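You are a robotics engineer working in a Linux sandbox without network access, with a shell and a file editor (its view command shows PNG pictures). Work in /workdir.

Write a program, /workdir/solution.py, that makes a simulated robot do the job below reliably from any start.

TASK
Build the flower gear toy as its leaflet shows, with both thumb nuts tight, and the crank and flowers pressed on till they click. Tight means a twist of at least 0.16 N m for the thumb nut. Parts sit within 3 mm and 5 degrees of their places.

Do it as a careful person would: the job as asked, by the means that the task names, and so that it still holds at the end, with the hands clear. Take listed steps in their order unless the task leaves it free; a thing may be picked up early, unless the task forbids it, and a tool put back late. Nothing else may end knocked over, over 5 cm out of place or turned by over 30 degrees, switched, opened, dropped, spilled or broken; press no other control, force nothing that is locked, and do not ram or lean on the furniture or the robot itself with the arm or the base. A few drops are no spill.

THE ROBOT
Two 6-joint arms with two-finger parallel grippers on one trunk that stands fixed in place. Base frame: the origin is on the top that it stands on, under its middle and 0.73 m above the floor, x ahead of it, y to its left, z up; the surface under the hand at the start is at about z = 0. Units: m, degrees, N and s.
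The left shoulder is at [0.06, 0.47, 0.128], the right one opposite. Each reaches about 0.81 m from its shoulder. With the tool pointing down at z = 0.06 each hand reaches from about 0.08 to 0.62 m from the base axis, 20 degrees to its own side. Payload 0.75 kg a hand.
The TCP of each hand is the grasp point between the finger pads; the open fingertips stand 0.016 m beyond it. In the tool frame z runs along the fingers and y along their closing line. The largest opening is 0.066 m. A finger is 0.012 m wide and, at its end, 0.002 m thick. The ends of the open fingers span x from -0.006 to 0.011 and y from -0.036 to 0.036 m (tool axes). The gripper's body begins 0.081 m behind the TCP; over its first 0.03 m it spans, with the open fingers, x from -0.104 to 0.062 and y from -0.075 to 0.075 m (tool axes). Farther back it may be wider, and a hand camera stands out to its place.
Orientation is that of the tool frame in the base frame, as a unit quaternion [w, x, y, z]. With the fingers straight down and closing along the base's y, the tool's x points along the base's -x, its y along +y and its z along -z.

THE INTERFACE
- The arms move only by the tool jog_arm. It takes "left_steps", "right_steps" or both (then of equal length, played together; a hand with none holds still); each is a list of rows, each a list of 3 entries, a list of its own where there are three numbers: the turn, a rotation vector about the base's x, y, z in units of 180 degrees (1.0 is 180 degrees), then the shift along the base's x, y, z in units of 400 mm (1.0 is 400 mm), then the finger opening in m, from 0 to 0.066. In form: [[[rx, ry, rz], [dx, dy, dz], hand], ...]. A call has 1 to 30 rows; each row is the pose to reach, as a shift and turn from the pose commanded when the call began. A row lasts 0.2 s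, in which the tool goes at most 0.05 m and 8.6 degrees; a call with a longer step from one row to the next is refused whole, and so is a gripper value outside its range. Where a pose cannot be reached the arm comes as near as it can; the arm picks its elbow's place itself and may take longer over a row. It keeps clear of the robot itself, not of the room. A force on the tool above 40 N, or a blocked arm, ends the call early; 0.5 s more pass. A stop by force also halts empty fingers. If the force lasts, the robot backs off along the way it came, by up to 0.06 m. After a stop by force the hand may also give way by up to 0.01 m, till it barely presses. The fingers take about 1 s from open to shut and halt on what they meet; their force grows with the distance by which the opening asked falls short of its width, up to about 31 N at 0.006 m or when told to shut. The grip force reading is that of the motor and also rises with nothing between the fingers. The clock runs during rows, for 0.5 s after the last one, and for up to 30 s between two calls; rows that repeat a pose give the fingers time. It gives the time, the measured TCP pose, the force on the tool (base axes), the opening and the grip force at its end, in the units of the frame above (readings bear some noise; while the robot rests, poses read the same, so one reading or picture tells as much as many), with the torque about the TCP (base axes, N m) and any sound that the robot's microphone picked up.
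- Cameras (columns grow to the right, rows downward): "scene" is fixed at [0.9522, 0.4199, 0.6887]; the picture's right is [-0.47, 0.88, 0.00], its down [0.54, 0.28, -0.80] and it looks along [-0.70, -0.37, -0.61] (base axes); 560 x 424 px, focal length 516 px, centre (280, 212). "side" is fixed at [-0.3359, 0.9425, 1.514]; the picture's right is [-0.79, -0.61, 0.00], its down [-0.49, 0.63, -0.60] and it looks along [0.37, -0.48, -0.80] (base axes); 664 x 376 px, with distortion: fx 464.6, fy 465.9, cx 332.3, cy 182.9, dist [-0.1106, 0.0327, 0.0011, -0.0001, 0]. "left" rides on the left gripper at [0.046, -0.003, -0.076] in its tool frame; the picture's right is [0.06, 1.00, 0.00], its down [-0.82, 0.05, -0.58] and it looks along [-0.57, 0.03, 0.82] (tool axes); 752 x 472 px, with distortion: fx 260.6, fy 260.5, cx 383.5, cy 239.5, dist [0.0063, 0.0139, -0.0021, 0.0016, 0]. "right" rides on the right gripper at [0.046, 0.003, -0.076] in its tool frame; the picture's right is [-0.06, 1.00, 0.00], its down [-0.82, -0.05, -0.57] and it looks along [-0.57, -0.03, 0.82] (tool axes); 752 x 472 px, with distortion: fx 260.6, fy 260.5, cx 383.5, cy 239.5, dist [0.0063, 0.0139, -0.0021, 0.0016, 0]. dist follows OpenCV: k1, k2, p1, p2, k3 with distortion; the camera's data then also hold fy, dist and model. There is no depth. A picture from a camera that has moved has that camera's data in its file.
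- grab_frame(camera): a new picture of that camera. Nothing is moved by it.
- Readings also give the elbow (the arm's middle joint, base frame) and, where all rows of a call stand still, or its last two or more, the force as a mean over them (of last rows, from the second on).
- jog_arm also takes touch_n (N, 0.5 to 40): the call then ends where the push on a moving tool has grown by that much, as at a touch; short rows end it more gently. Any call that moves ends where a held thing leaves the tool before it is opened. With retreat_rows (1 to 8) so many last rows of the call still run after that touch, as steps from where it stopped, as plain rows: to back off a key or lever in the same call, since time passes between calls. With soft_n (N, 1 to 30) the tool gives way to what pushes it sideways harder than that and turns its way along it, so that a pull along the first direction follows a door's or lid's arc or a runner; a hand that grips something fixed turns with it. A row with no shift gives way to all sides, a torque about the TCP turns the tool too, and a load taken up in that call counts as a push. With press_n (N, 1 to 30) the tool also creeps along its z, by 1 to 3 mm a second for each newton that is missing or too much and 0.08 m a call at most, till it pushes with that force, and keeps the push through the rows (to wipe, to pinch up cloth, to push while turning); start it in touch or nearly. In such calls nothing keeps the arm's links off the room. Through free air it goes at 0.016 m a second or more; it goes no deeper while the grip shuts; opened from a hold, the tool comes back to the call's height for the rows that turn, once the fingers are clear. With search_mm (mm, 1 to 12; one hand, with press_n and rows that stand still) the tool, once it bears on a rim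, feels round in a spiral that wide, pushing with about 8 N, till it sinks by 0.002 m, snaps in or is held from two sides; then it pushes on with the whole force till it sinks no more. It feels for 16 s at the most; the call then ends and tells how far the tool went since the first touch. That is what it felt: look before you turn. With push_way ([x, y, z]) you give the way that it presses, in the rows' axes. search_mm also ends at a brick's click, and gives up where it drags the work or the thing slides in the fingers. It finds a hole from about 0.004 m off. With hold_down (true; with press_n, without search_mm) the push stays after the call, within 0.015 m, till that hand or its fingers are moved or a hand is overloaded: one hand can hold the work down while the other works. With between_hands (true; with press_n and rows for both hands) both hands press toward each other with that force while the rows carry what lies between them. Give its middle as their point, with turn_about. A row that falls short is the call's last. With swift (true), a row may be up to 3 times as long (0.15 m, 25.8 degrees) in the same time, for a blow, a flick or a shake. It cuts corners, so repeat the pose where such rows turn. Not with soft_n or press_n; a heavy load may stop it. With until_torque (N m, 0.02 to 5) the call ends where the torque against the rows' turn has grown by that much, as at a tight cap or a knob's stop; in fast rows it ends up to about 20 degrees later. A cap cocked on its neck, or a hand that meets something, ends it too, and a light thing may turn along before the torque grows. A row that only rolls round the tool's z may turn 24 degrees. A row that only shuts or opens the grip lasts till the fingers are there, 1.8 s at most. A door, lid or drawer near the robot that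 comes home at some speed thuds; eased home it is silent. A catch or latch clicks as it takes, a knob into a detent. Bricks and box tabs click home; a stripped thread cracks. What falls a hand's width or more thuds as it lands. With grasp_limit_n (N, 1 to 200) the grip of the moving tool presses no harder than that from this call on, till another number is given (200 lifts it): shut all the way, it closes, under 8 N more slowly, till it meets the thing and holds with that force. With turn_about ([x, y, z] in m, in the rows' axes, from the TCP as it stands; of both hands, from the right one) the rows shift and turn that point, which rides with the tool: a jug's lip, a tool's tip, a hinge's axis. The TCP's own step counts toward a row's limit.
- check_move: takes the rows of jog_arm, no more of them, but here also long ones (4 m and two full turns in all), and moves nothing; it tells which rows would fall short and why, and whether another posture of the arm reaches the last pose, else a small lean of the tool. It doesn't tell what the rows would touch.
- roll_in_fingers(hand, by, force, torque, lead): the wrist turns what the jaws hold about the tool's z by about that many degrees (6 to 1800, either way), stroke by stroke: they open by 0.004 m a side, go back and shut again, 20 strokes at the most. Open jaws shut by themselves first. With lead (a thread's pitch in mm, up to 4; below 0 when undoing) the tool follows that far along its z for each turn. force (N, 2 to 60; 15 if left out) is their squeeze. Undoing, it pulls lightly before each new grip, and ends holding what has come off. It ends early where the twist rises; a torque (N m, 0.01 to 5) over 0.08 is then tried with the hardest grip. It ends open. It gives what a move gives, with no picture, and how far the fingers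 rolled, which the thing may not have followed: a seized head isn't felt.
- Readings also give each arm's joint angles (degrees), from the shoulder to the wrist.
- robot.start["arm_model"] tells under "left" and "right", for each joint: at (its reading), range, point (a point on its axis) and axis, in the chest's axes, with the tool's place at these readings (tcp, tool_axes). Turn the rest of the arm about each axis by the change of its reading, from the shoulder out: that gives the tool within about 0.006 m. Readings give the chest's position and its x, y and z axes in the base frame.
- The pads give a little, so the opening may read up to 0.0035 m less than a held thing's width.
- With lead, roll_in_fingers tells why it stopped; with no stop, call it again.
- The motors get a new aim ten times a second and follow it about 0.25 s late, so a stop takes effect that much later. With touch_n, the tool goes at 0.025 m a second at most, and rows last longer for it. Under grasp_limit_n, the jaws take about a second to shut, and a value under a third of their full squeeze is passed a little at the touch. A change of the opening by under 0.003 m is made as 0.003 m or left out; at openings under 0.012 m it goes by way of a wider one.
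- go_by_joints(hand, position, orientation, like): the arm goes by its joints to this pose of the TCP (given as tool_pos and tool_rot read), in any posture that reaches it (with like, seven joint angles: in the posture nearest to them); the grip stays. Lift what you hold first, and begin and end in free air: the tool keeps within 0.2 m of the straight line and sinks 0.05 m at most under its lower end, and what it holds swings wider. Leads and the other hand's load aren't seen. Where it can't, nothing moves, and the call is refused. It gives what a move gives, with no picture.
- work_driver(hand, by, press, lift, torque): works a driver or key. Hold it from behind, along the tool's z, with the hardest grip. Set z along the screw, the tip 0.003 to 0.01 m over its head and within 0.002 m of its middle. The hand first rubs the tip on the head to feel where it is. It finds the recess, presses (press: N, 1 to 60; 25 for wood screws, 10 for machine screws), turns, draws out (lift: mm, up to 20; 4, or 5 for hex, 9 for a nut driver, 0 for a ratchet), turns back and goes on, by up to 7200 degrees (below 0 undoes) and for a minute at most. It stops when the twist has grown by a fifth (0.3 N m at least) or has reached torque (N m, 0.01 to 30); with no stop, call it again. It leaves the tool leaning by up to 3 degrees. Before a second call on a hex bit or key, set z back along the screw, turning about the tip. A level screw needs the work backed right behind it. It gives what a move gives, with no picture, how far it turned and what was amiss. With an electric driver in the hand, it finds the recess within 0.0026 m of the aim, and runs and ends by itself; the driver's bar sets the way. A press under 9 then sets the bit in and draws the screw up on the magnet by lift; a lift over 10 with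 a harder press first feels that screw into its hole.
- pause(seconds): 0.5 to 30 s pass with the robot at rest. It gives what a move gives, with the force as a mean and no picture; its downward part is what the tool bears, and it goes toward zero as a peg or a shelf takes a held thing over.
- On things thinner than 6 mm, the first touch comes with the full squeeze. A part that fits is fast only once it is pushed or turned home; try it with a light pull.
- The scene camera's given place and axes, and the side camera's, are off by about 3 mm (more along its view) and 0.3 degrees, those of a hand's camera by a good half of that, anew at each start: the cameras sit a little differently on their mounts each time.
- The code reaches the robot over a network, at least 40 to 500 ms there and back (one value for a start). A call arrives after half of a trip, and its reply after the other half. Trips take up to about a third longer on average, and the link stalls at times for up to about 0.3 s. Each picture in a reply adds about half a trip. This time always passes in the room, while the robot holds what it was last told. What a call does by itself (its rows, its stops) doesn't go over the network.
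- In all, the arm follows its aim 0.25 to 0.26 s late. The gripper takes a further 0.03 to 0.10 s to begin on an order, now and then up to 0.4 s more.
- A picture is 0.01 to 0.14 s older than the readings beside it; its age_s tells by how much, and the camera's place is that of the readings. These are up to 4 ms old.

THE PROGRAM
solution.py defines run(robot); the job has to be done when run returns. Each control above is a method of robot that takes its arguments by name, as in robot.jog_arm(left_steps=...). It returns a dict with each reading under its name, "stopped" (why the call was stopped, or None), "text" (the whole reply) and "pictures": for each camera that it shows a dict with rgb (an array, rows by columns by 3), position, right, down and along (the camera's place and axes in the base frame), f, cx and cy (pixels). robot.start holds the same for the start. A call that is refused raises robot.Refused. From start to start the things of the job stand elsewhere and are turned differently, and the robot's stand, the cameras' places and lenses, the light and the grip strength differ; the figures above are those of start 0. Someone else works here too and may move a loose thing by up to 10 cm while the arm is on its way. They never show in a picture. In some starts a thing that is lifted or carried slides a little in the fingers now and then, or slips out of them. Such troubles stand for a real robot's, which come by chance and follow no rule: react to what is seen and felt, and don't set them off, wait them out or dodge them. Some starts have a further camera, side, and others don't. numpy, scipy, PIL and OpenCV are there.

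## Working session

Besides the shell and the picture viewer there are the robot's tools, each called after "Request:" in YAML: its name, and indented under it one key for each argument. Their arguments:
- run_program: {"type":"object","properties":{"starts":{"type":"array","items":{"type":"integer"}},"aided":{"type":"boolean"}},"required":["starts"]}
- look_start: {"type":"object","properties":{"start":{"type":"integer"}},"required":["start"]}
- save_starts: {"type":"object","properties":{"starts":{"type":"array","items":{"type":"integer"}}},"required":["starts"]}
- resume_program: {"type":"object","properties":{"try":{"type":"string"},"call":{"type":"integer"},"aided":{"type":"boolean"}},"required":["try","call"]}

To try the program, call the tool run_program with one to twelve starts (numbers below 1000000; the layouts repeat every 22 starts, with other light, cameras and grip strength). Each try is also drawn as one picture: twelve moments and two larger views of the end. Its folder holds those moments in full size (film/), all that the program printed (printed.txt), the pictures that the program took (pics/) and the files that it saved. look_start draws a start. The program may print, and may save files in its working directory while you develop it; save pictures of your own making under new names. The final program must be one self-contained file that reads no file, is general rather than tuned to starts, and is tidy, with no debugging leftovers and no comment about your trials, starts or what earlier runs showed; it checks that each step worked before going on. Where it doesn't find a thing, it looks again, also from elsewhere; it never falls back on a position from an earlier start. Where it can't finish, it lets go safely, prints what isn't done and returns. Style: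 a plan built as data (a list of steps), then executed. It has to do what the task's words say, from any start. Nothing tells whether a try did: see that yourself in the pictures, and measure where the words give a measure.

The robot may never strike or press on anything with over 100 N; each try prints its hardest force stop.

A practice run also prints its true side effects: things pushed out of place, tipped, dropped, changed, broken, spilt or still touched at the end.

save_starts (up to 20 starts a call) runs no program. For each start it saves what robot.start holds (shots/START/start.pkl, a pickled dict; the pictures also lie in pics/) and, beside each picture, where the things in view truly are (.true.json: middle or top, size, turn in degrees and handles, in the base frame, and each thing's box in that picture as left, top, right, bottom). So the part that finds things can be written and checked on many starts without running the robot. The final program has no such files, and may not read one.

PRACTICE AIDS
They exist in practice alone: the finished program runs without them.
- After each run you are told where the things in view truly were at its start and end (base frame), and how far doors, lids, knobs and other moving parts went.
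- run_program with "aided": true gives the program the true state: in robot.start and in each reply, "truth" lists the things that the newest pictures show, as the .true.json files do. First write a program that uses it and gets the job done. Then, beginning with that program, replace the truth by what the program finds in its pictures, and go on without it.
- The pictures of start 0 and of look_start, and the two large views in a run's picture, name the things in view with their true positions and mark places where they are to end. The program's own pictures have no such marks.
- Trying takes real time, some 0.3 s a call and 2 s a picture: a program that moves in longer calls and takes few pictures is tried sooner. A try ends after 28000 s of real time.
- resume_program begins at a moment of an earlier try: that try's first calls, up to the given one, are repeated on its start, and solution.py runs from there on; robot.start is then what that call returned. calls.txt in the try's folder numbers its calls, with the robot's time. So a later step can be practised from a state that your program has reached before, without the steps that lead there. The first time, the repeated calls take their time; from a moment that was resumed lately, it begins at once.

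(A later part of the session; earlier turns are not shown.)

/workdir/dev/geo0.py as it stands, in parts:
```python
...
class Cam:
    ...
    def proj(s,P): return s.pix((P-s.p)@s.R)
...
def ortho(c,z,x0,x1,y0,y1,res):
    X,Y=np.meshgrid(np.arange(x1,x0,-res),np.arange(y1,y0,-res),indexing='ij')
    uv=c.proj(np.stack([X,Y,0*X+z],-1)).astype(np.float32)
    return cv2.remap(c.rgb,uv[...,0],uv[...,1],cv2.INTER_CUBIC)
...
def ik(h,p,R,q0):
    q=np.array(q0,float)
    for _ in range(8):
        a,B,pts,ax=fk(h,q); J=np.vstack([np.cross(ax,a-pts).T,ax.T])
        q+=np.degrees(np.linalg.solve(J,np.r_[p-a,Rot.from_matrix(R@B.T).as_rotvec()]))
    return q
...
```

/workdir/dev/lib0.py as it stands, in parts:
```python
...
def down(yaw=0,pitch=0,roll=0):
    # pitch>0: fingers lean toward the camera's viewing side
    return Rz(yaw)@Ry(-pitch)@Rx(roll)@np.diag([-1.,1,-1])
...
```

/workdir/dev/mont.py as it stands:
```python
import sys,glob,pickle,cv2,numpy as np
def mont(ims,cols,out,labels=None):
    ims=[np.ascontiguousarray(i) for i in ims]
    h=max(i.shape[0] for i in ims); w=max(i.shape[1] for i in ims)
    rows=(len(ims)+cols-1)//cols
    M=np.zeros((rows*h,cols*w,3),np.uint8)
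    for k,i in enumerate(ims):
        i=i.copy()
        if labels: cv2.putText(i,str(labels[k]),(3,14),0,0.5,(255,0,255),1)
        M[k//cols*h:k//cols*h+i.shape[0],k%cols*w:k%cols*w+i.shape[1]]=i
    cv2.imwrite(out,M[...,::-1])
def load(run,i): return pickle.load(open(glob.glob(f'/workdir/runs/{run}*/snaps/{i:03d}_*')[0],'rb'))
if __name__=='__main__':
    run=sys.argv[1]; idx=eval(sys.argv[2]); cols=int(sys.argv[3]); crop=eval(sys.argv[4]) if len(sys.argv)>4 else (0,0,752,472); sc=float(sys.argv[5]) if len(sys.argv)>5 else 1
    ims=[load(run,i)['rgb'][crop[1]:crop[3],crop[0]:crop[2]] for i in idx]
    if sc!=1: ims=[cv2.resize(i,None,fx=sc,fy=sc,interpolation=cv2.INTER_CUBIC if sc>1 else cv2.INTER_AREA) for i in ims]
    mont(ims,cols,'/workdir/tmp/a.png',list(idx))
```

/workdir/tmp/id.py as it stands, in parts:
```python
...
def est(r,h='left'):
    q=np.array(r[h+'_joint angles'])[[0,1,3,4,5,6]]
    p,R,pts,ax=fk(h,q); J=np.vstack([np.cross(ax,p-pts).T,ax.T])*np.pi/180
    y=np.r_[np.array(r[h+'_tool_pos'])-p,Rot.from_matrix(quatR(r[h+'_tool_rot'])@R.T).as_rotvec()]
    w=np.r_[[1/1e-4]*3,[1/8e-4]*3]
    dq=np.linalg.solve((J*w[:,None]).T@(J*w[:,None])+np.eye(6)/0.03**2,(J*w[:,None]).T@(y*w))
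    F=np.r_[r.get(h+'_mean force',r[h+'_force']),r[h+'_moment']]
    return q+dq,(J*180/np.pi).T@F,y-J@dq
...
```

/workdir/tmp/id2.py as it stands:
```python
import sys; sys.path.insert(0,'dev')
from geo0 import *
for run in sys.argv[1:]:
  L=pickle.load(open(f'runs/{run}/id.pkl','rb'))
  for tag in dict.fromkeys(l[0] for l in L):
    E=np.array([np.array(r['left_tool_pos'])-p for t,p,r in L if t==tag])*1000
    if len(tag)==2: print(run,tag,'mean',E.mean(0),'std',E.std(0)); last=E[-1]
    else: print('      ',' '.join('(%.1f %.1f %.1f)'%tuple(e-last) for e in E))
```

Request:
run_program:
  starts: [1]

```text
start 1: the program ran to its end; ended at 395 s after 163 calls; force stops 0; side effects: none; picture: runs/008_start1/film.png
truly, at the start (base frame, m): gear toy base middle [0.284, -0.035, 0.027], turned -93.0 degrees; green hub gear middle [0.289, 0.174, 0.034], turned 175.0 degrees; red hub gear middle [0.409, 0.373, 0.034], turned 107.0 degrees; yellow hub gear middle [0.279, 0.329, 0.034], turned 117.0 degrees; blue hub gear middle [0.388, 0.266, 0.034], turned 168.0 degrees; pink hub gear middle [0.309, 0.46, 0.011], turned 160.0 degrees; bridge strip middle [0.394, -0.011, 0.018], turned -91.0 degrees; gift sign middle [0.242, -0.427, 0.026], turned -89.0 degrees; green crank middle [0.375, -0.47, 0.025], turned -70.0 degrees; red flower middle [0.284, -0.436, 0.028], turned -64.0 degrees; yellow flower middle [0.418, -0.366, 0.028], turned 12.0 degrees; blue flower middle [0.349, -0.408, 0.028], turned -1.0 degrees; pink flower middle [0.342, -0.315, 0.028], turned 170.0 degrees; thumb nut middle [0.179, -0.023, 0.007], turned -97.0 degrees; thumb nut middle [0.288, -0.266, 0.024], turned -12.0 degrees; bridge rest middle [0.394, -0.011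, 0.007], turned -91.0 degrees
truly, at the end (base frame, m): gear toy base middle [0.284, -0.035, 0.027], turned -93.0 degrees; green hub gear middle [0.289, 0.174, 0.034], turned 175.0 degrees; red hub gear middle [0.409, 0.373, 0.034], turned 107.0 degrees; yellow hub gear middle [0.279, 0.329, 0.034], turned 117.0 degrees; blue hub gear middle [0.388, 0.266, 0.034], turned 168.0 degrees; pink hub gear middle [0.309, 0.46, 0.011], turned 160.0 degrees; bridge strip middle [0.394, -0.011, 0.018], turned -91.0 degrees; gift sign middle [0.242, -0.427, 0.026], turned -89.0 degrees; green crank middle [0.375, -0.47, 0.025], turned -70.0 degrees; red flower middle [0.284, -0.436, 0.028], turned -64.0 degrees; yellow flower middle [0.418, -0.366, 0.028], turned 12.0 degrees; blue flower middle [0.349, -0.408, 0.028], turned -1.0 degrees; pink flower middle [0.342, -0.315, 0.028], turned 170.0 degrees; thumb nut middle [0.179, -0.023, 0.007], turned -97.0 degrees; thumb nut middle [0.288, -0.266, 0.024], turned -12.0 degrees; bridge rest middle [0.394, -0.011, 0.007], turned -91.0 degrees
```

```bash
cd /workdir; python3 tmp/id2.py 008_start1
```

```text
008_start1 (0, 'plain') mean [-0.44  1.94  1.66] std [0.76 0.46 1.84]
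       (-0.3 0.4 -1.4) (-0.3 0.5 -0.6) (-0.1 0.1 0.3) (-0.5 0.7 -1.1) (-0.5 0.8 -0.3) (-0.3 0.4 0.6) (-0.5 1.0 -0.1) (-0.4 0.9 0.8)
008_start1 (0, 'slow') mean [-0.16  1.83 -0.2 ] std [0.55 0.34 1.58]
       (-0.1 0.0 0.1) (0.0 0.2 0.1) (0.0 0.2 0.9) (-0.3 0.5 0.5) (-0.2 0.3 1.5) (-0.2 0.0 1.9) (-0.1 -0.2 2.7) (0.0 -0.4 3.0)
008_start1 (0, 'joint') mean [-2.48  0.99  2.33] std [0.43 0.47 1.28]
       (0.1 0.0 0.5) (0.0 0.4 1.2) (0.1 0.4 1.7) (0.2 0.4 0.8) (0.2 0.5 1.5) (0.1 0.2 2.3) (0.3 0.5 1.5) (0.5 0.2 1.7)
008_start1 (0, 'side') mean [ 0.35  2.13 -0.8 ] std [0.33 0.23 2.17]
       (0.0 0.1 -0.4) (-0.1 0.5 -0.8) (-0.4 0.6 -0.5) (-0.4 0.7 -0.4) (-0.4 0.6 0.5) (-0.4 0.9 0.0) (-0.5 1.1 0.2) (-0.4 0.7 1.2)
008_start1 (1, 'plain') mean [-0.35  1.31  3.34] std [0.67 0.46 2.03]
       (0.0 0.2 -0.8) (0.2 -0.5 -1.1) (0.5 -0.5 -0.9) (0.2 -0.3 -0.9) (0.0 0.4 -1.0) (-0.3 0.5 -1.2) (-0.1 0.6 -1.3) (-0.2 0.6 -0.6)
008_start1 (1, 'slow') mean [-0.56  1.62  2.95] std [0.59 0.43 0.69]
       (-0.1 0.0 0.7) (0.2 -0.4 1.5) (0.1 -0.2 1.3) (0.1 -0.6 1.4) (0.1 -0.3 1.4) (0.3 -0.5 1.6) (0.0 -0.3 1.2) (-0.1 -0.3 2.0)
008_start1 (1, 'joint') mean [-2.44  0.16  5.85] std [0.37 0.3  0.47]
       (0.5 0.0 -0.3) (0.6 0.0 0.2) (0.3 0.7 -0.7) (0.4 0.5 -0.0) (0.4 0.8 -0.9) (0.5 0.6 -0.1) (0.5 0.7 0.6) (1.1 0.4 0.5)
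008_start1 (1, 'side') mean [-0.1   2.01  3.32] std [0.33 0.37 1.61]
       (0.1 -0.3 0.9) (0.3 -0.6 2.0) (-0.1 -0.4 1.3) (-0.1 -0.4 2.1) (0.2 -0.5 2.8) (-0.5 0.5 1.7) (-0.2 0.0 2.2) (-0.1 -0.3 3.0)
```

```bash
cd /workdir; python3 - <<'E'
import sys; sys.path.insert(0,'dev'); sys.path.insert(0,'tmp')
from id import *
L=pickle.load(open(f'runs/008_start1/id.pkl','rb'))
for t,p,r in L[:12]+L[20:40]+L[120:132]:
    R=down(-65,28) if t[0]==0 else down(-58,0)
    q,tau,e=est(r); qc=ik('left',p,R,q)
    print(t[1:],((np.array(r['left_tool_pos'])-p)*1000).round(1),qc-q,np.array(r.get('left_mean force',r['left_force'])).round(0))
E
```

```text
('plain',) [-0.6  2.4  3. ] [ 0.4   0.46 -0.14 -1.37 -0.57  1.09] [ 1. -3.  4.]
('plain',) [0.8 2.5 4.1] [ 0.57  0.42  0.15 -1.54 -0.78  1.38] [ 1. -2.  4.]
('plain',) [-1.8  2.2 -0.9] [ 0.27  0.11 -0.15 -1.32 -0.64  1.1 ] [ 2. -5.  2.]
('plain',) [-0.6  1.3  2.5] [ 0.36  0.13  0.4  -1.38 -0.9   1.21] [ 1. -2.  3.]
('plain',) [-0.9  2.3 -1.1] [ 0.38  0.02 -0.03 -1.38 -0.7   1.22] [ 2. -5.  3.]
('plain',) [-0.3  1.8  4.8] [ 0.42  0.45  0.21 -1.41 -0.81  1.25] [ 0. -2.  3.]
('plain',) [-0.7  1.8  3.4] [ 0.38  0.42  0.01 -1.38 -0.62  1.22] [ 1. -1.  4.]
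('plain',) [-0.4  2.2  1.7] [ 0.43  0.28 -0.02 -1.42 -0.63  1.25] [ 2. -4.  4.]
('plain',) [-1.   1.4  1. ] [ 0.35  0.11  0.16 -1.43 -0.74  1.16] [ 1. -3.  3.]
('plain',) [ 0.4  1.9 -0.1] [ 0.52  0.03  0.08 -1.55 -0.6   1.4 ] [ 2. -3.  3.]
('plain',) [0.9 2.5 0.5] [ 0.58  0.12  0.04 -1.54 -0.64  1.35] [ 2. -3.  3.]
('plain',) [-1.   1.1  1. ] [ 0.31 -0.02  0.41 -1.38 -0.93  1.13] [ 1. -4.  3.]
('slow',) [-0.8  1.6 -0.1] [ 0.38  0.05  0.07 -1.5  -0.63  1.17] [ 1. -4.  3.]
('slow',) [-1.2  1.5 -1.3] [ 0.31 -0.16  0.24 -1.36 -0.83  1.13] [ 2. -5.  3.]
('slow',) [-0.3  2.2 -1.1] [ 0.44 -0.03  0.03 -1.45 -0.64  1.32] [ 2. -5.  2.]
('slow',) [0.3 1.6 1.5] [ 0.47  0.09  0.26 -1.47 -0.72  1.26] [ 1. -3.  3.]
('slow',) [ 0.9  2.3 -2.5] [ 0.58 -0.18  0.04 -1.59 -0.58  1.41] [ 3. -6.  3.]
('slow',) [0.3 2.5 0.3] [ 0.52  0.16 -0.05 -1.53 -0.6   1.32] [ 2. -4.  3.]
('slow',) [-0.3  1.6 -1.7] [ 0.44 -0.2   0.25 -1.5  -0.77  1.24] [ 3. -5.  3.]
('slow',) [-0.6  1.5  2.8] [ 0.39  0.22  0.28 -1.45 -0.84  1.14] [ 0. -1.  3.]
('slow',) [0.1 1.9 1.4] [ 0.48  0.14  0.16 -1.51 -0.71  1.31] [ 2. -4.  3.]
('slow',) [0.  1.7 1.1] [ 0.46  0.13  0.09 -1.5  -0.6   1.3 ] [ 1. -3.  3.]
('slow',) [-0.6  1.4 -2.2] [ 0.39 -0.24  0.23 -1.49 -0.77  1.19] [ 3. -6.  2.]
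('slow',) [ 0.1  1.9 -0.6] [ 0.49 -0.1   0.27 -1.54 -0.83  1.19] [ 2. -5.  3.]
('slow', 'desc') [ 0.   1.9 -0.5] [ 0.48 -0.06  0.21 -1.54 -0.78  1.2 ] [ 2. -5.  2.]
('slow', 'desc') [ 0.1  2.1 -0.5] [ 0.49 -0.02  0.14 -1.54 -0.75  1.2 ] [ 2. -5.  3.]
('slow', 'desc') [0.1 2.1 0.3] [ 0.49  0.03  0.21 -1.54 -0.88  1.21] [ 2. -5.  2.]
('slow', 'desc') [-0.2  2.4 -0.1] [ 0.48  0.06  0.07 -1.55 -0.78  1.21] [ 3. -5.  3.]
('slow', 'desc') [-0.1  2.2  0.9] [ 0.48  0.1   0.19 -1.55 -0.87  1.21] [ 2. -1.  3.]
('slow', 'desc') [-0.1  1.9  1.3] [ 0.47  0.14  0.16 -1.54 -0.79  1.22] [ 1. -4.  3.]
('slow', 'desc') [0.  1.7 2.1] [ 0.47  0.17  0.26 -1.55 -0.84  1.22] [ 1. -3.  3.]
('slow', 'desc') [0.1 1.5 2.4] [ 0.45  0.19  0.27 -1.47 -0.8   1.21] [ 1. -3.  3.]
('joint',) [-1.9  0.5  6.5] [ 0.41  0.6   0.33 -1.34 -0.81  0.91] [ 0. -1.  3.]
('joint',) [-2.2  0.1  6. ] [ 0.29  0.52  0.35 -1.22 -0.82  0.47] [-0. -1.  4.]
('joint',) [-2.1 -0.3  5.8] [ 0.35  0.41  0.48 -1.39 -0.9   0.65] [ 0. -1.  3.]
('joint',) [-2.6  0.1  6.1] [ 0.35  0.63  0.21 -1.43 -0.69  0.85] [ 0. -2.  3.]
('joint',) [-2.2  0.4  6.3] [ 0.4   0.73  0.07 -1.42 -0.51  0.45] [ 0. -1.  4.]
('joint',) [-2.4  0.5  5.5] [ 0.34  0.47  0.33 -1.32 -0.89  0.62] [ 1. -1.  3.]
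('joint',) [-3.  -0.1  6.4] [ 0.29  0.51  0.44 -1.43 -1.    0.73] [ 0. -1.  3.]
('joint',) [-2.2 -0.3  5.3] [ 0.29  0.35  0.47 -1.27 -0.88  0.74] [-1.  1.  2.]
('joint',) [-1.9  0.7  4.8] [ 0.35  0.51  0.14 -1.19 -0.61  0.34] [ 1. -2.  3.]
('joint',) [-2.9  0.1  5.6] [ 0.3   0.6   0.14 -1.42 -0.61  0.5 ] [ 0. -1.  3.]
('joint',) [-2.6  0.1  6. ] [ 0.37  0.56  0.28 -1.52 -0.79  0.72] [ 0. -1.  4.]
('joint',) [-3.   0.1  5.9] [ 0.24  0.54  0.31 -1.3  -0.85  0.76] [ 0. -1.  3.]
```

```bash
cd /workdir; cat >> dev/geo0.py <<'E'
def plane_view(c,o,ex,ey,xr,yr,res,grid=5):
    X,Y=np.meshgrid(np.arange(xr[0],xr[1],res),np.arange(yr[1],yr[0],-res))
    uv=c.proj(np.array(o)+(X[...,None]*np.array(ex)+Y[...,None]*np.array(ey))/1000).astype(np.float32)
    im=cv2.remap(c.rgb,uv[...,0],uv[...,1],cv2.INTER_CUBIC)
    for x in np.arange(np.ceil(xr[0]/grid)*grid,xr[1],grid):
        for y in np.arange(np.ceil(yr[0]/grid)*grid,yr[1],grid):
            p=(int(round((x-xr[0])/res)),int(round((yr[1]-y)/res))); cv2.circle(im,p,1,(0,255,255),-1)
            if x==0 and y%10==0: cv2.putText(im,'%d'%y,(0,p[1]+4),0,0.4,(0,255,255))
    return im
E
python3 - <<'E'
import sys; sys.path.insert(0,'dev')
from geo0 import *
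from mont import *
out=pickle.load(open('tmp/cal.pkl','rb'))['006_start2']
cams=[]
for i in list(range(36))+list(range(115,151)):
    d,p0,R0,p,R,good,n=out[i]
    if good>150: c=Cam(load('006_start2',i)); c.p,c.R=p,R; cams.append(c)
ims=[]
for o in ([0.292,-0.025+0.1405,0.02],[0.292,-0.025-0.1405,0.02]):
    sc=[]
    for c in cams:
        uv=c.proj(np.array(o)+[0,0,0.02]); v=np.array(o)-c.p
        if 30<uv[0]<720 and 10<uv[1]<175 or 310<uv[0]<440 and uv[1]<400: sc.append((np.hypot(*v[:2])/np.linalg.norm(v)**2,c))
    for s,c in sorted(sc,key=lambda a:-a[0])[:4]:
        v=np.array(o)-c.p; ex=np.cross(v,[0,0,1]); ex/=np.linalg.norm(ex)
        ims.append(plane_view(c,o,ex,[0,0,1],(-16,16),(-8,42),0.125))
sc=[]
for c in cams:
    o=np.array([0.222,-0.025,0.02]); uv=c.proj(o)
    if c.p[0]<0.2 and 10<uv[0]<720 and 10<uv[1]<175: sc.append((c.p[0],c))
for s,c in sorted(sc,key=lambda a:a[0])[:4]: ims.append(plane_view(c,o,[0,-1,0],[0,0,1],(-16,16),(-35,15),0.125))
mont(ims,6,'tmp/a.png')
for z,name in ((0.013,'b'),):
    M=np.median([ortho(c,z,0.16,0.46,-0.48,0.45,0.0005) for c in cams[::2]],0).astype(np.uint8)
E
```

```text
(no output)
```

View /workdir/tmp/a.png

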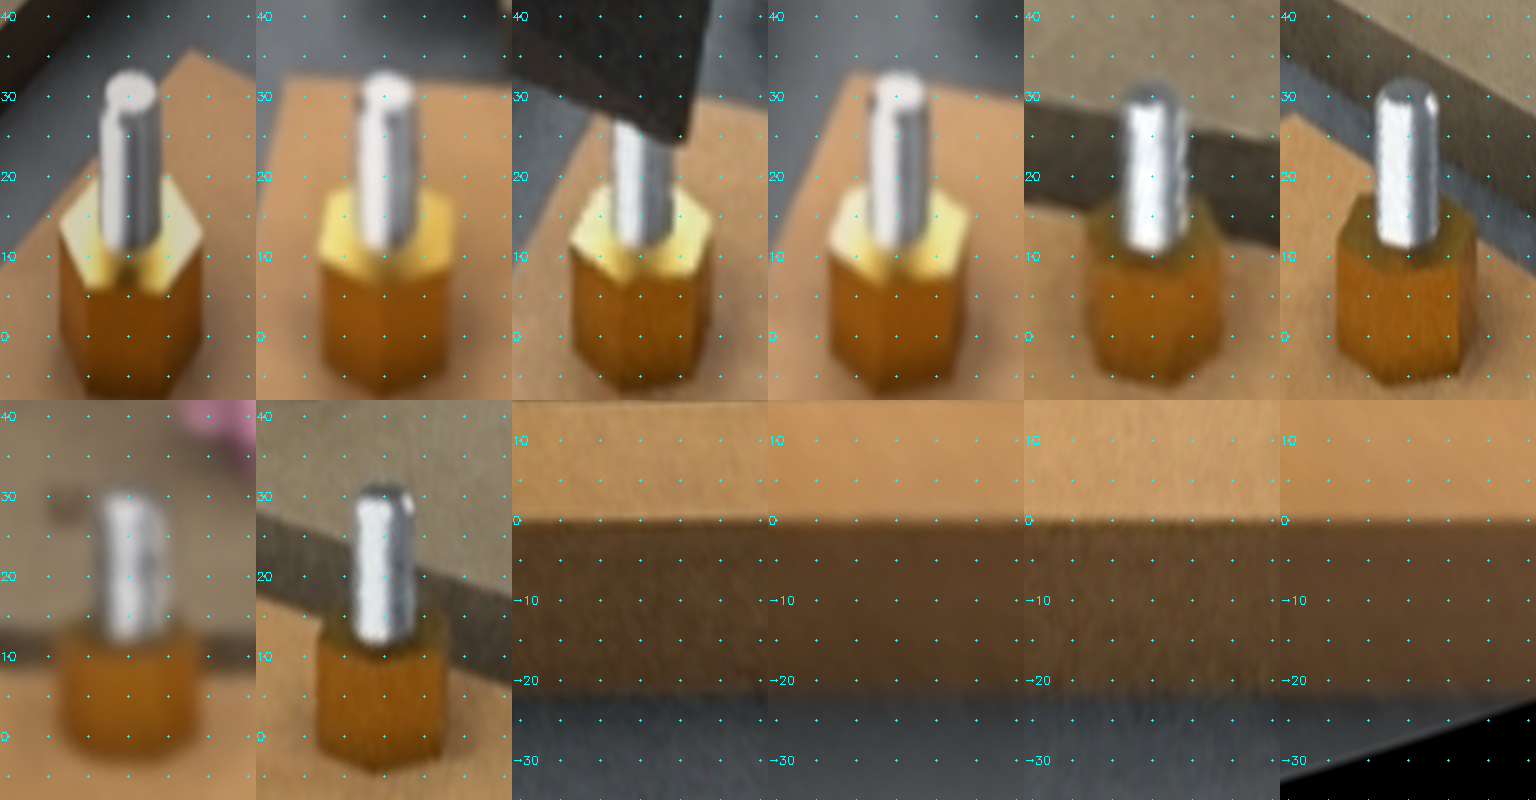

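```bash
cd /workdir; ls; ls dev tmp runs; cat dev/lib0.py; cat dev/geo0.py
```

```text
dev
pics
runs
shots
solution.py
start0
tmp
dev:
__pycache__
geo0.py
lib0.py
mont.py

runs:
003_start9
004_start0
005_start0
006_start1
006_start2
006_start5
007_start1
007_start2
008_start1

tmp:
a.png
b.png
cal.pkl
cal.py
err.py
err2.py
id.py
id2.py
m_scene_0.png
m_scene_12.png
import numpy as np, pickle, os
from scipy.spatial.transform import Rotation as Rot
def quatR(q): return Rot.from_quat([q[1],q[2],q[3],q[0]]).as_matrix()
def Rz(a): return Rot.from_euler('z',a,degrees=True).as_matrix()
def Ry(a): return Rot.from_euler('y',a,degrees=True).as_matrix()
def Rx(a): return Rot.from_euler('x',a,degrees=True).as_matrix()
def down(yaw=0,pitch=0,roll=0):
    # pitch>0: fingers lean toward the camera's viewing side
    return Rz(yaw)@Ry(-pitch)@Rx(roll)@np.diag([-1.,1,-1])
class Bot:
    def __init__(s,robot):
        s.r=robot; s.last=robot.start; s.n=0; s.log=[]
        s.cmd={h:[np.array(s.last[h+'_tool_pos']),quatR(s.last[h+'_tool_rot']),min(0.066,s.last[h+'_width'])] for h in('left','right')}
    def pos(s,h): return np.array(s.last[h+'_tool_pos'])
    def rot(s,h): return quatR(s.last[h+'_tool_rot'])
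    def rows(s,h,poses,**kw):
        for k in range(0,len(poses),30):
            p0,R0,_=s.cmd[h]
            ch=poses[k:k+30]
            rows=[[(Rot.from_matrix(R@R0.T).as_rotvec()/np.pi).tolist(),((p-p0)/0.4).tolist(),float(w)] for p,R,w in ch]
            s.last=s.r.jog_arm(**{h+'_steps':rows},**kw)
            s.cmd[h]=list(ch[-1])
            s.log.append((h,ch,kw,{k:v for k,v in s.last.items() if k not in('pictures',)}))
            if s.last['stopped']:
                print('STOP',s.last['stopped']); s.cmd[h][0]=s.pos(h); s.cmd[h][1]=s.rot(h); break
        return s.last
    def move(s,h,p=None,R=None,w=None,step=0.03,hold=1,**kw):
        p0,R0,w0=s.cmd[h]
        p=p0 if p is None else np.array(p,float); R=R0 if R is None else R; w=w0 if w is None else w
        rv=Rot.from_matrix(R@R0.T).as_rotvec()
        n=int(max(1,np.ceil(np.linalg.norm(p-p0)/step),np.ceil(np.degrees(np.linalg.norm(rv))/8)))
        poses=[(p0+(p-p0)*i/n,Rot.from_rotvec(rv*i/n).as_matrix()@R0,w) for i in range(1,n+1)]
        return s.rows(h,poses+[poses[-1]]*hold,**kw)
    def snap(s,cam,tag=''):
        r=s.r.grab_frame(camera=cam)
        d=dict(r['pictures'][cam]); d['cam']=cam; d['read']={k:v for k,v in s.last.items() if k not in('pictures','text','truth')}; d['truth']=r.get('truth'); d['cmd']={h:list(v) for h,v in s.cmd.items()}
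        os.makedirs('snaps',exist_ok=True)
        pickle.dump(d,open(f'snaps/{s.n:03d}_{cam}_{tag}.pkl','wb')); s.n+=1
        return d
    def save(s): pickle.dump(s.log,open('log.pkl','wb'))
import numpy as np, cv2, pickle, glob
from scipy.spatial.transform import Rotation as Rot
from scipy.optimize import least_squares
from lib0 import *
np.set_printoptions(precision=2,suppress=True,linewidth=200)
def rv(v): return Rot.from_rotvec(v).as_matrix()
class Cam:
    def __init__(s,d):
        s.rgb=d['rgb']; s.p=np.array(d['position'],float); s.R=Rot.from_matrix(np.column_stack([d['right'],d['down'],d['along']])).as_matrix()
        s.f=np.array([d['f'],d.get('fy',d['f'])]); s.c=np.array([d['cx'],d['cy']])-0.5*0; s.k=np.array(d.get('dist',[0]*5),float)
        s.p0,s.R0=s.p.copy(),s.R.copy()
    def pix(s,Q):
        x=Q[...,0]/Q[...,2]; y=Q[...,1]/Q[...,2]; r=x*x+y*y; k=s.k
        g=1+r*(k[0]+r*(k[1]+r*k[4]))
        return np.stack([x*g+2*k[2]*x*y+k[3]*(r+2*x*x),y*g+k[2]*(r+2*y*y)+2*k[3]*x*y],-1)*s.f+s.c
    def proj(s,P): return s.pix((P-s.p)@s.R)
    def rays(s,uv):
        K=np.array([[s.f[0],0,s.c[0]],[0,s.f[1],s.c[1]],[0,0,1]])
        x=cv2.undistortPointsIter(np.array(uv,float).reshape(-1,1,2),K,s.k,None,None,(3,20,1e-9)).reshape(-1,2)
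        d=np.c_[x,np.ones(len(x))]@s.R.T
        return d/np.linalg.norm(d,axis=1)[:,None]
    def hit(s,uv,z):
        d=s.rays(uv); return s.p+d*((z-s.p[2])/d[:,2])[:,None]
def ortho(c,z,x0,x1,y0,y1,res):
    X,Y=np.meshgrid(np.arange(x1,x0,-res),np.arange(y1,y0,-res),indexing='ij')
    uv=c.proj(np.stack([X,Y,0*X+z],-1)).astype(np.float32)
    return cv2.remap(c.rgb,uv[...,0],uv[...,1],cv2.INTER_CUBIC)
def fingermask(cam):
    m=np.zeros((472,752),np.uint8)
    L=[(296,170),(300,205),(170,472),(0,472),(0,205),(110,205)]; Rr=[(460,182),(457,210),(575,472),(752,472),(752,250),(600,225)]
    if cam=='right': L=[(298,184),(303,215),(200,472),(0,472),(0,250),(150,228)]; Rr=[(462,175),(458,205),(590,472),(752,472),(752,210),(640,212)]
    cv2.fillPoly(m,[np.array(L),np.array(Rr)],1); return cv2.dilate(m,np.ones((9,9)))
def rect(x0,x1,y0,y1,z,step=0.004):
    C=np.array([[x0,y0,z],[x1,y0,z],[x1,y1,z],[x0,y1,z],[x0,y0,z]]);P=[];T=[]
    for a,b in zip(C,C[1:]):
        L=np.linalg.norm(b-a); n=max(1,int(L/step)); t=(np.arange(n)+.5)/n
        P.append(a+t[:,None]*(b-a)); T.append(np.tile((b-a)/L,(n,1)))
    return np.concatenate(P),np.concatenate(T)
def circ(x,y,z,r,n=12,sg=1):
    a=np.arange(n)*2*np.pi/n
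    return np.c_[x+r*np.cos(a),y+r*np.sin(a),z+0*a],sg*np.c_[-np.sin(a),np.cos(a),0*a]
def measure(c,img,mask,P,T,rad):
    Q=(P-c.p)@c.R; ok=(Q[:,2]>0.02)&(np.hypot(Q[:,0],Q[:,1])<1.75*Q[:,2])
    uv=c.proj(P); t=c.proj(P+1e-5*T)-uv; t/=np.linalg.norm(t,axis=1)[:,None]; n=np.c_[-t[:,1],t[:,0]]
    ok&=(uv[:,0]>4)&(uv[:,0]<747)&(uv[:,1]>4)&(uv[:,1]<467)
    s=np.arange(-rad-1,rad+1.01,0.5)
    G=uv[:,None,None]+s[None,:,None,None]*n[:,None,None]+np.array([-1,0,1.])[None,None,:,None]*t[:,None,None]
    G=G.reshape(len(P),-1,2).astype(np.float32)
    V=cv2.remap(img,G[...,0],G[...,1],cv2.INTER_LINEAR,borderMode=cv2.BORDER_REPLICATE).reshape(len(P),len(s),3).mean(2)
    M=cv2.remap(mask,G[...,0],G[...,1],cv2.INTER_NEAREST,borderValue=1).reshape(len(P),len(s),3).max(2)
    g=V[:,:-2]-V[:,2:]; g[M[:,1:-1]>0]=0
    k=np.argmax(g[:,1:-1],1)+1; i=np.arange(len(P)); a,b,cc=g[i,k-1],g[i,k],g[i,k+1]
    off=s[k+1]+0.25*(a-cc)/np.minimum(a-2*b+cc,-1e-6)
    ok&=(b>4)&(a>0)&(cc>0)
    return ok,uv+off[:,None]*n,n
def fitcam(c,cam,P,T,rads=(35,20,10,5,3,2),img=None):
    if img is None:
        f=c.rgb.astype(np.float32); img=cv2.GaussianBlur(f[...,0]-0.5*f[...,2],(0,0),0.7)
    mask=fingermask(cam)
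    for rad in rads:
        ok,m,n=measure(c,img,mask,P,T,rad); p1,R1=c.p.copy(),c.R.copy()
        def res(x):
            c.p=p1+x[:3]*1e-3; c.R=rv(x[3:]*np.pi/180)@R1
            return np.r_[((c.proj(P[ok])-m[ok])*n[ok]).sum(1),(c.p-c.p0)/0.03,Rot.from_matrix(c.R@c.R0.T).as_rotvec()/0.15]
        r=least_squares(res,np.zeros(6),loss='cauchy',f_scale=max(0.3,rad/6)); e=res(r.x)[:-6]
    return ok,m,n,e
def toworld(P,T,x,y,yaw): R=Rz(yaw); return P@R.T+[x,y,0],T@R.T
def basemodel(z=0.02):
    L=[rect(-.16,.16,-.058,.058,z)]
    p,t=rect(-.0303,.0303,-.0464,-.0416,z,0.003); L.append((p,-t))
    for u in (-94.2,-42.6,6.0,51.6,94.2): L.append(circ(u/1000,0.012,z,0.0031,12,-1))
    return np.concatenate([l[0] for l in L]),np.concatenate([l[1] for l in L])
L1,L2,L3=np.hypot(0.3,0.06),0.3,0.1997
def fk(h,q):
    sg=1 if h=='left' else -1; q=np.array(q,float)
    R=Rz(-sg*q[0]); p=np.array([0.06,0.47*sg,0.128]); pts=[p]; ax=[R@[0,0,-sg]]
    R=R@Ry(q[1]); pts.append(p); ax.append(R[:,1]); p=p+R@[0.06,0,0.3]
    R=R@Ry(q[2]); pts.append(p); ax.append(R[:,1]); p=p+R@[0,0,L2]
    R=R@Rz(-sg*q[3]); pts.append(p); ax.append(-sg*R[:,2])
    R=R@Ry(q[4]); pts.append(p); ax.append(R[:,1])
    R=R@Rz(-sg*q[5]); pts.append(p); ax.append(-sg*R[:,2]); p=p+R@[0,0,L3]
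    return p,R,np.array(pts),np.array(ax)
def ik(h,p,R,q0):
    q=np.array(q0,float)
    for _ in range(8):
        a,B,pts,ax=fk(h,q); J=np.vstack([np.cross(ax,a-pts).T,ax.T])
        q+=np.degrees(np.linalg.solve(J,np.r_[p-a,Rot.from_matrix(R@B.T).as_rotvec()]))
    return q
def joints(d,h): return np.array(d['read'][h+'_joint angles'])[[0,1,3,4,5,6]]
def plane_view(c,o,ex,ey,xr,yr,res,grid=5):
    X,Y=np.meshgrid(np.arange(xr[0],xr[1],res),np.arange(yr[1],yr[0],-res))
    uv=c.proj(np.array(o)+(X[...,None]*np.array(ex)+Y[...,None]*np.array(ey))/1000).astype(np.float32)
    im=cv2.remap(c.rgb,uv[...,0],uv[...,1],cv2.INTER_CUBIC)
    for x in np.arange(np.ceil(xr[0]/grid)*grid,xr[1],grid):
        for y in np.arange(np.ceil(yr[0]/grid)*grid,yr[1],grid):
            p=(int(round((x-xr[0])/res)),int(round((yr[1]-y)/res))); cv2.circle(im,p,1,(0,255,255),-1)
            if x==0 and y%10==0: cv2.putText(im,'%d'%y,(0,p[1]+4),0,0.4,(0,255,255))
    return im
```

View /workdir/start0/pics/000_scene.png

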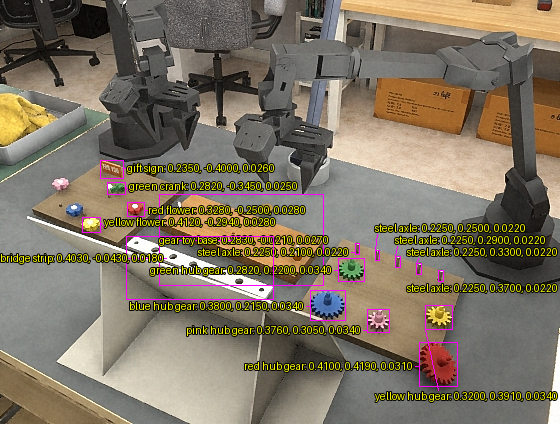

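```bash
cd /workdir; cat dev/mont.py; ls runs/005_start0/snaps | head -50; python3 dev/mont.py 005_start0 "[1,3]" 1 "(0,0,752,472)" 1.5; cat shots/0/pics/*left*.true.json | head -c 3000
```

```text
import sys,glob,pickle,cv2,numpy as np
def mont(ims,cols,out,labels=None):
    ims=[np.ascontiguousarray(i) for i in ims]
    h=max(i.shape[0] for i in ims); w=max(i.shape[1] for i in ims)
    rows=(len(ims)+cols-1)//cols
    M=np.zeros((rows*h,cols*w,3),np.uint8)
    for k,i in enumerate(ims):
        i=i.copy()
        if labels: cv2.putText(i,str(labels[k]),(3,14),0,0.5,(255,0,255),1)
        M[k//cols*h:k//cols*h+i.shape[0],k%cols*w:k%cols*w+i.shape[1]]=i
    cv2.imwrite(out,M[...,::-1])
def load(run,i): return pickle.load(open(glob.glob(f'/workdir/runs/{run}*/snaps/{i:03d}_*')[0],'rb'))
if __name__=='__main__':
    run=sys.argv[1]; idx=eval(sys.argv[2]); cols=int(sys.argv[3]); crop=eval(sys.argv[4]) if len(sys.argv)>4 else (0,0,752,472); sc=float(sys.argv[5]) if len(sys.argv)>5 else 1
    ims=[load(run,i)['rgb'][crop[1]:crop[3],crop[0]:crop[2]] for i in idx]
    if sc!=1: ims=[cv2.resize(i,None,fx=sc,fy=sc,interpolation=cv2.INTER_CUBIC if sc>1 else cv2.INTER_AREA) for i in ims]
    mont(ims,cols,'/workdir/tmp/a.png',list(idx))
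000_left_leaf.pkl
001_left_leaf.pkl
002_left_leaf.pkl
003_left_leaf.pkl
004_left_leaf.pkl
005_left_leaf.pkl
006_left_base.pkl
007_left_base.pkl
008_left_base.pkl
009_left_base.pkl
010_left_base.pkl
011_left_base.pkl
012_left_base.pkl
013_left_base.pkl
014_left_base.pkl
015_left_base.pkl
016_left_base.pkl
017_left_base.pkl
018_left_gear.pkl
019_left_gear.pkl
020_left_gear.pkl
021_left_gear.pkl
022_left_gear.pkl
023_left_gear.pkl
024_left_gear.pkl
025_left_gear.pkl
026_left_gear.pkl
027_left_gear.pkl
028_right_fl.pkl
029_right_fl.pkl
030_right_fl.pkl
031_right_fl.pkl
032_right_fl.pkl
033_right_fl.pkl
034_right_fl.pkl
035_right_fl.pkl
036_right_fl.pkl
037_right_fl.pkl
038_right_fl.pkl
039_right_fl.pkl
040_right_fl.pkl
041_right_fl.pkl
042_right_fl.pkl
{"time_s": 0.0, "things": [{"name": "gear toy base", "centre": [0.283, -0.021, 0.027], "size": [0.32, 0.116, 0.054], "yaw": -92.0, "tilt": 0, "foot_top_z": [0.0, 0.055], "box": [-43, -30, 426, 127]}, {"name": "steel axle", "centre": [0.225, 0.37, 0.022], "size": [0.006, 0.006, 0.034], "yaw": -90.0, "tilt": 0, "foot_top_z": [0.005, 0.039]}, {"name": "green hub gear", "centre": [0.282, 0.22, 0.034], "size": [0.047, 0.047, 0.034], "yaw": 115.0, "tilt": 0, "foot_top_z": [0.017, 0.051], "box": [483, 10, 549, 85]}, {"name": "steel axle", "centre": [0.225, 0.33, 0.022], "size": [0.006, 0.006, 0.034], "yaw": -90.0, "tilt": 0, "foot_top_z": [0.005, 0.039]}, {"name": "red hub gear", "centre": [0.41, 0.419, 0.031], "size": [0.065, 0.065, 0.034], "yaw": -84.0, "tilt": 30, "foot_top_z": [-0.001, 0.064], "box": [607, 171, 669, 226]}, {"name": "steel axle", "centre": [0.225, 0.29, 0.022], "size": [0.006, 0.006, 0.034], "yaw": -90.0, "tilt": 0, "foot_top_z": [0.005, 0.039]}, {"name": "yellow hub gear", "centre": [0.32, 0.391, 0.034], "size":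 [0.041, 0.041, 0.034], "yaw": -133.0, "tilt": 0, "foot_top_z": [0.017, 0.051], "box": [646, 85, 718, 138]}, {"name": "steel axle", "centre": [0.225, 0.25, 0.022], "size": [0.006, 0.006, 0.034], "yaw": -90.0, "tilt": 0, "foot_top_z": [0.005, 0.039]}, {"name": "blue hub gear", "centre": [0.38, 0.215, 0.034], "size": [0.059, 0.059, 0.034], "yaw": -39.0, "tilt": 0, "foot_top_z": [0.017, 0.051], "box": [445, 134, 505, 191]}, {"name": "steel axle", "centre": [0.225, 0.21, 0.022], "size": [0.006, 0.006, 0.034], "yaw": -90.0, "tilt": 0, "foot_top_z": [0.005, 0.039]}, {"name": "pink hub gear", "centre": [0.376, 0.305, 0.034], "size": [0.035, 0.034, 0.034], "yaw": -134.0, "tilt": 0, "foot_top_z": [0.017, 0.051], "box": [537, 148, 579, 184]}, {"name": "bridge strip", "centre": [0.403, -0.043, 0.018], "size": [0.31, 0.03, 0.007], "yaw": -89.0, "tilt": 0, "foot_top_z": [0.014, 0.021], "box": [52, 140, 377, 190]}, {"name": "gift sign", "centre": [0.235, -0.4, 0.026], "size": [0.06, 0.004, 0.042], "yaw": -90.0, "tilt": 0, "foot_top_z": [0.005, 0.047]}, {"name": "green crank", "centre": [0.282, -0.345, 0.025], "size": [0.032, 0.019, 0.036], "yaw": -24.0, "tilt": 90, "foot_top_z": [0.013, 0.037]}, {"name": "red flower", "centre": [0.328, -0.25, 0.028], "size": [0.033, 0.033, 0.022], "yaw": -172.0, "tilt": 0, "foot_top_z": [0.017, 0.039]}, {"name": "yellow flower", "centre": [0.412, -0.294, 0.028], "size": [0.033, 0.033, 0.022], "yaw": -161.0, "tilt": 0, "foot_top_z": [0.017, 0.039]}]}
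```

View /workdir/tmp/a.png

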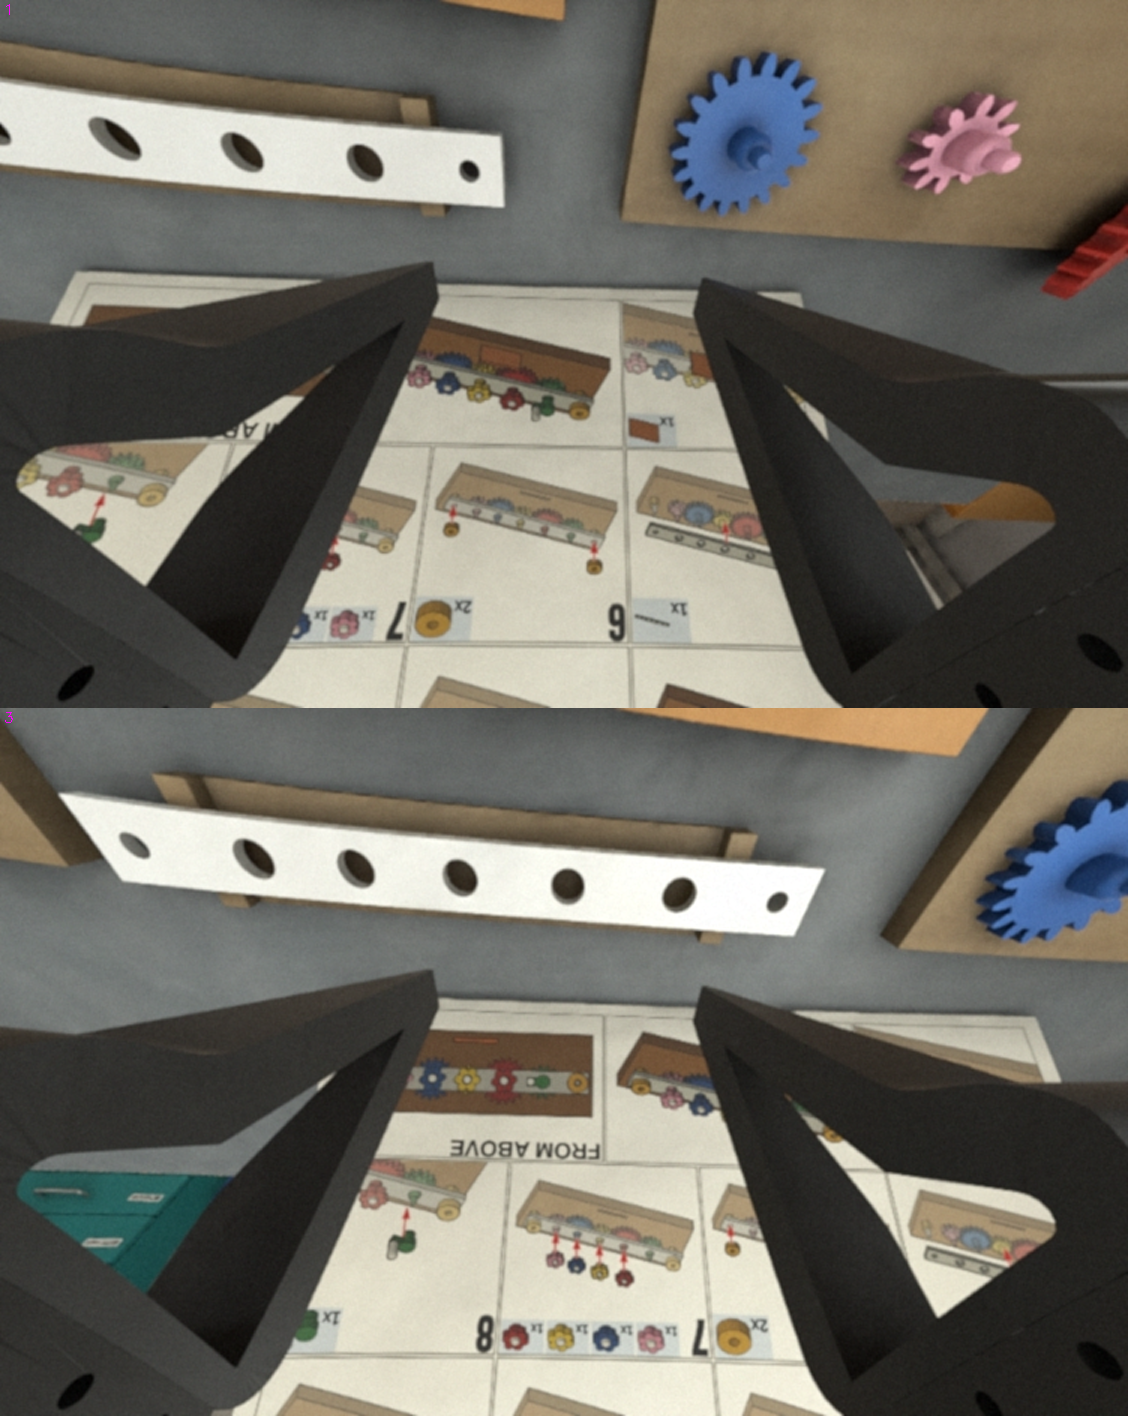

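```bash
cd /workdir; python3 dev/mont.py 005_start0 "range(18,28)" 3 "(130,0,620,260)" 1.2; cp tmp/a.png tmp/b.png; python3 dev/mont.py 005_start0 "range(28,43)" 3 "(130,0,620,260)" 1.2
```

```text
(no output)
```

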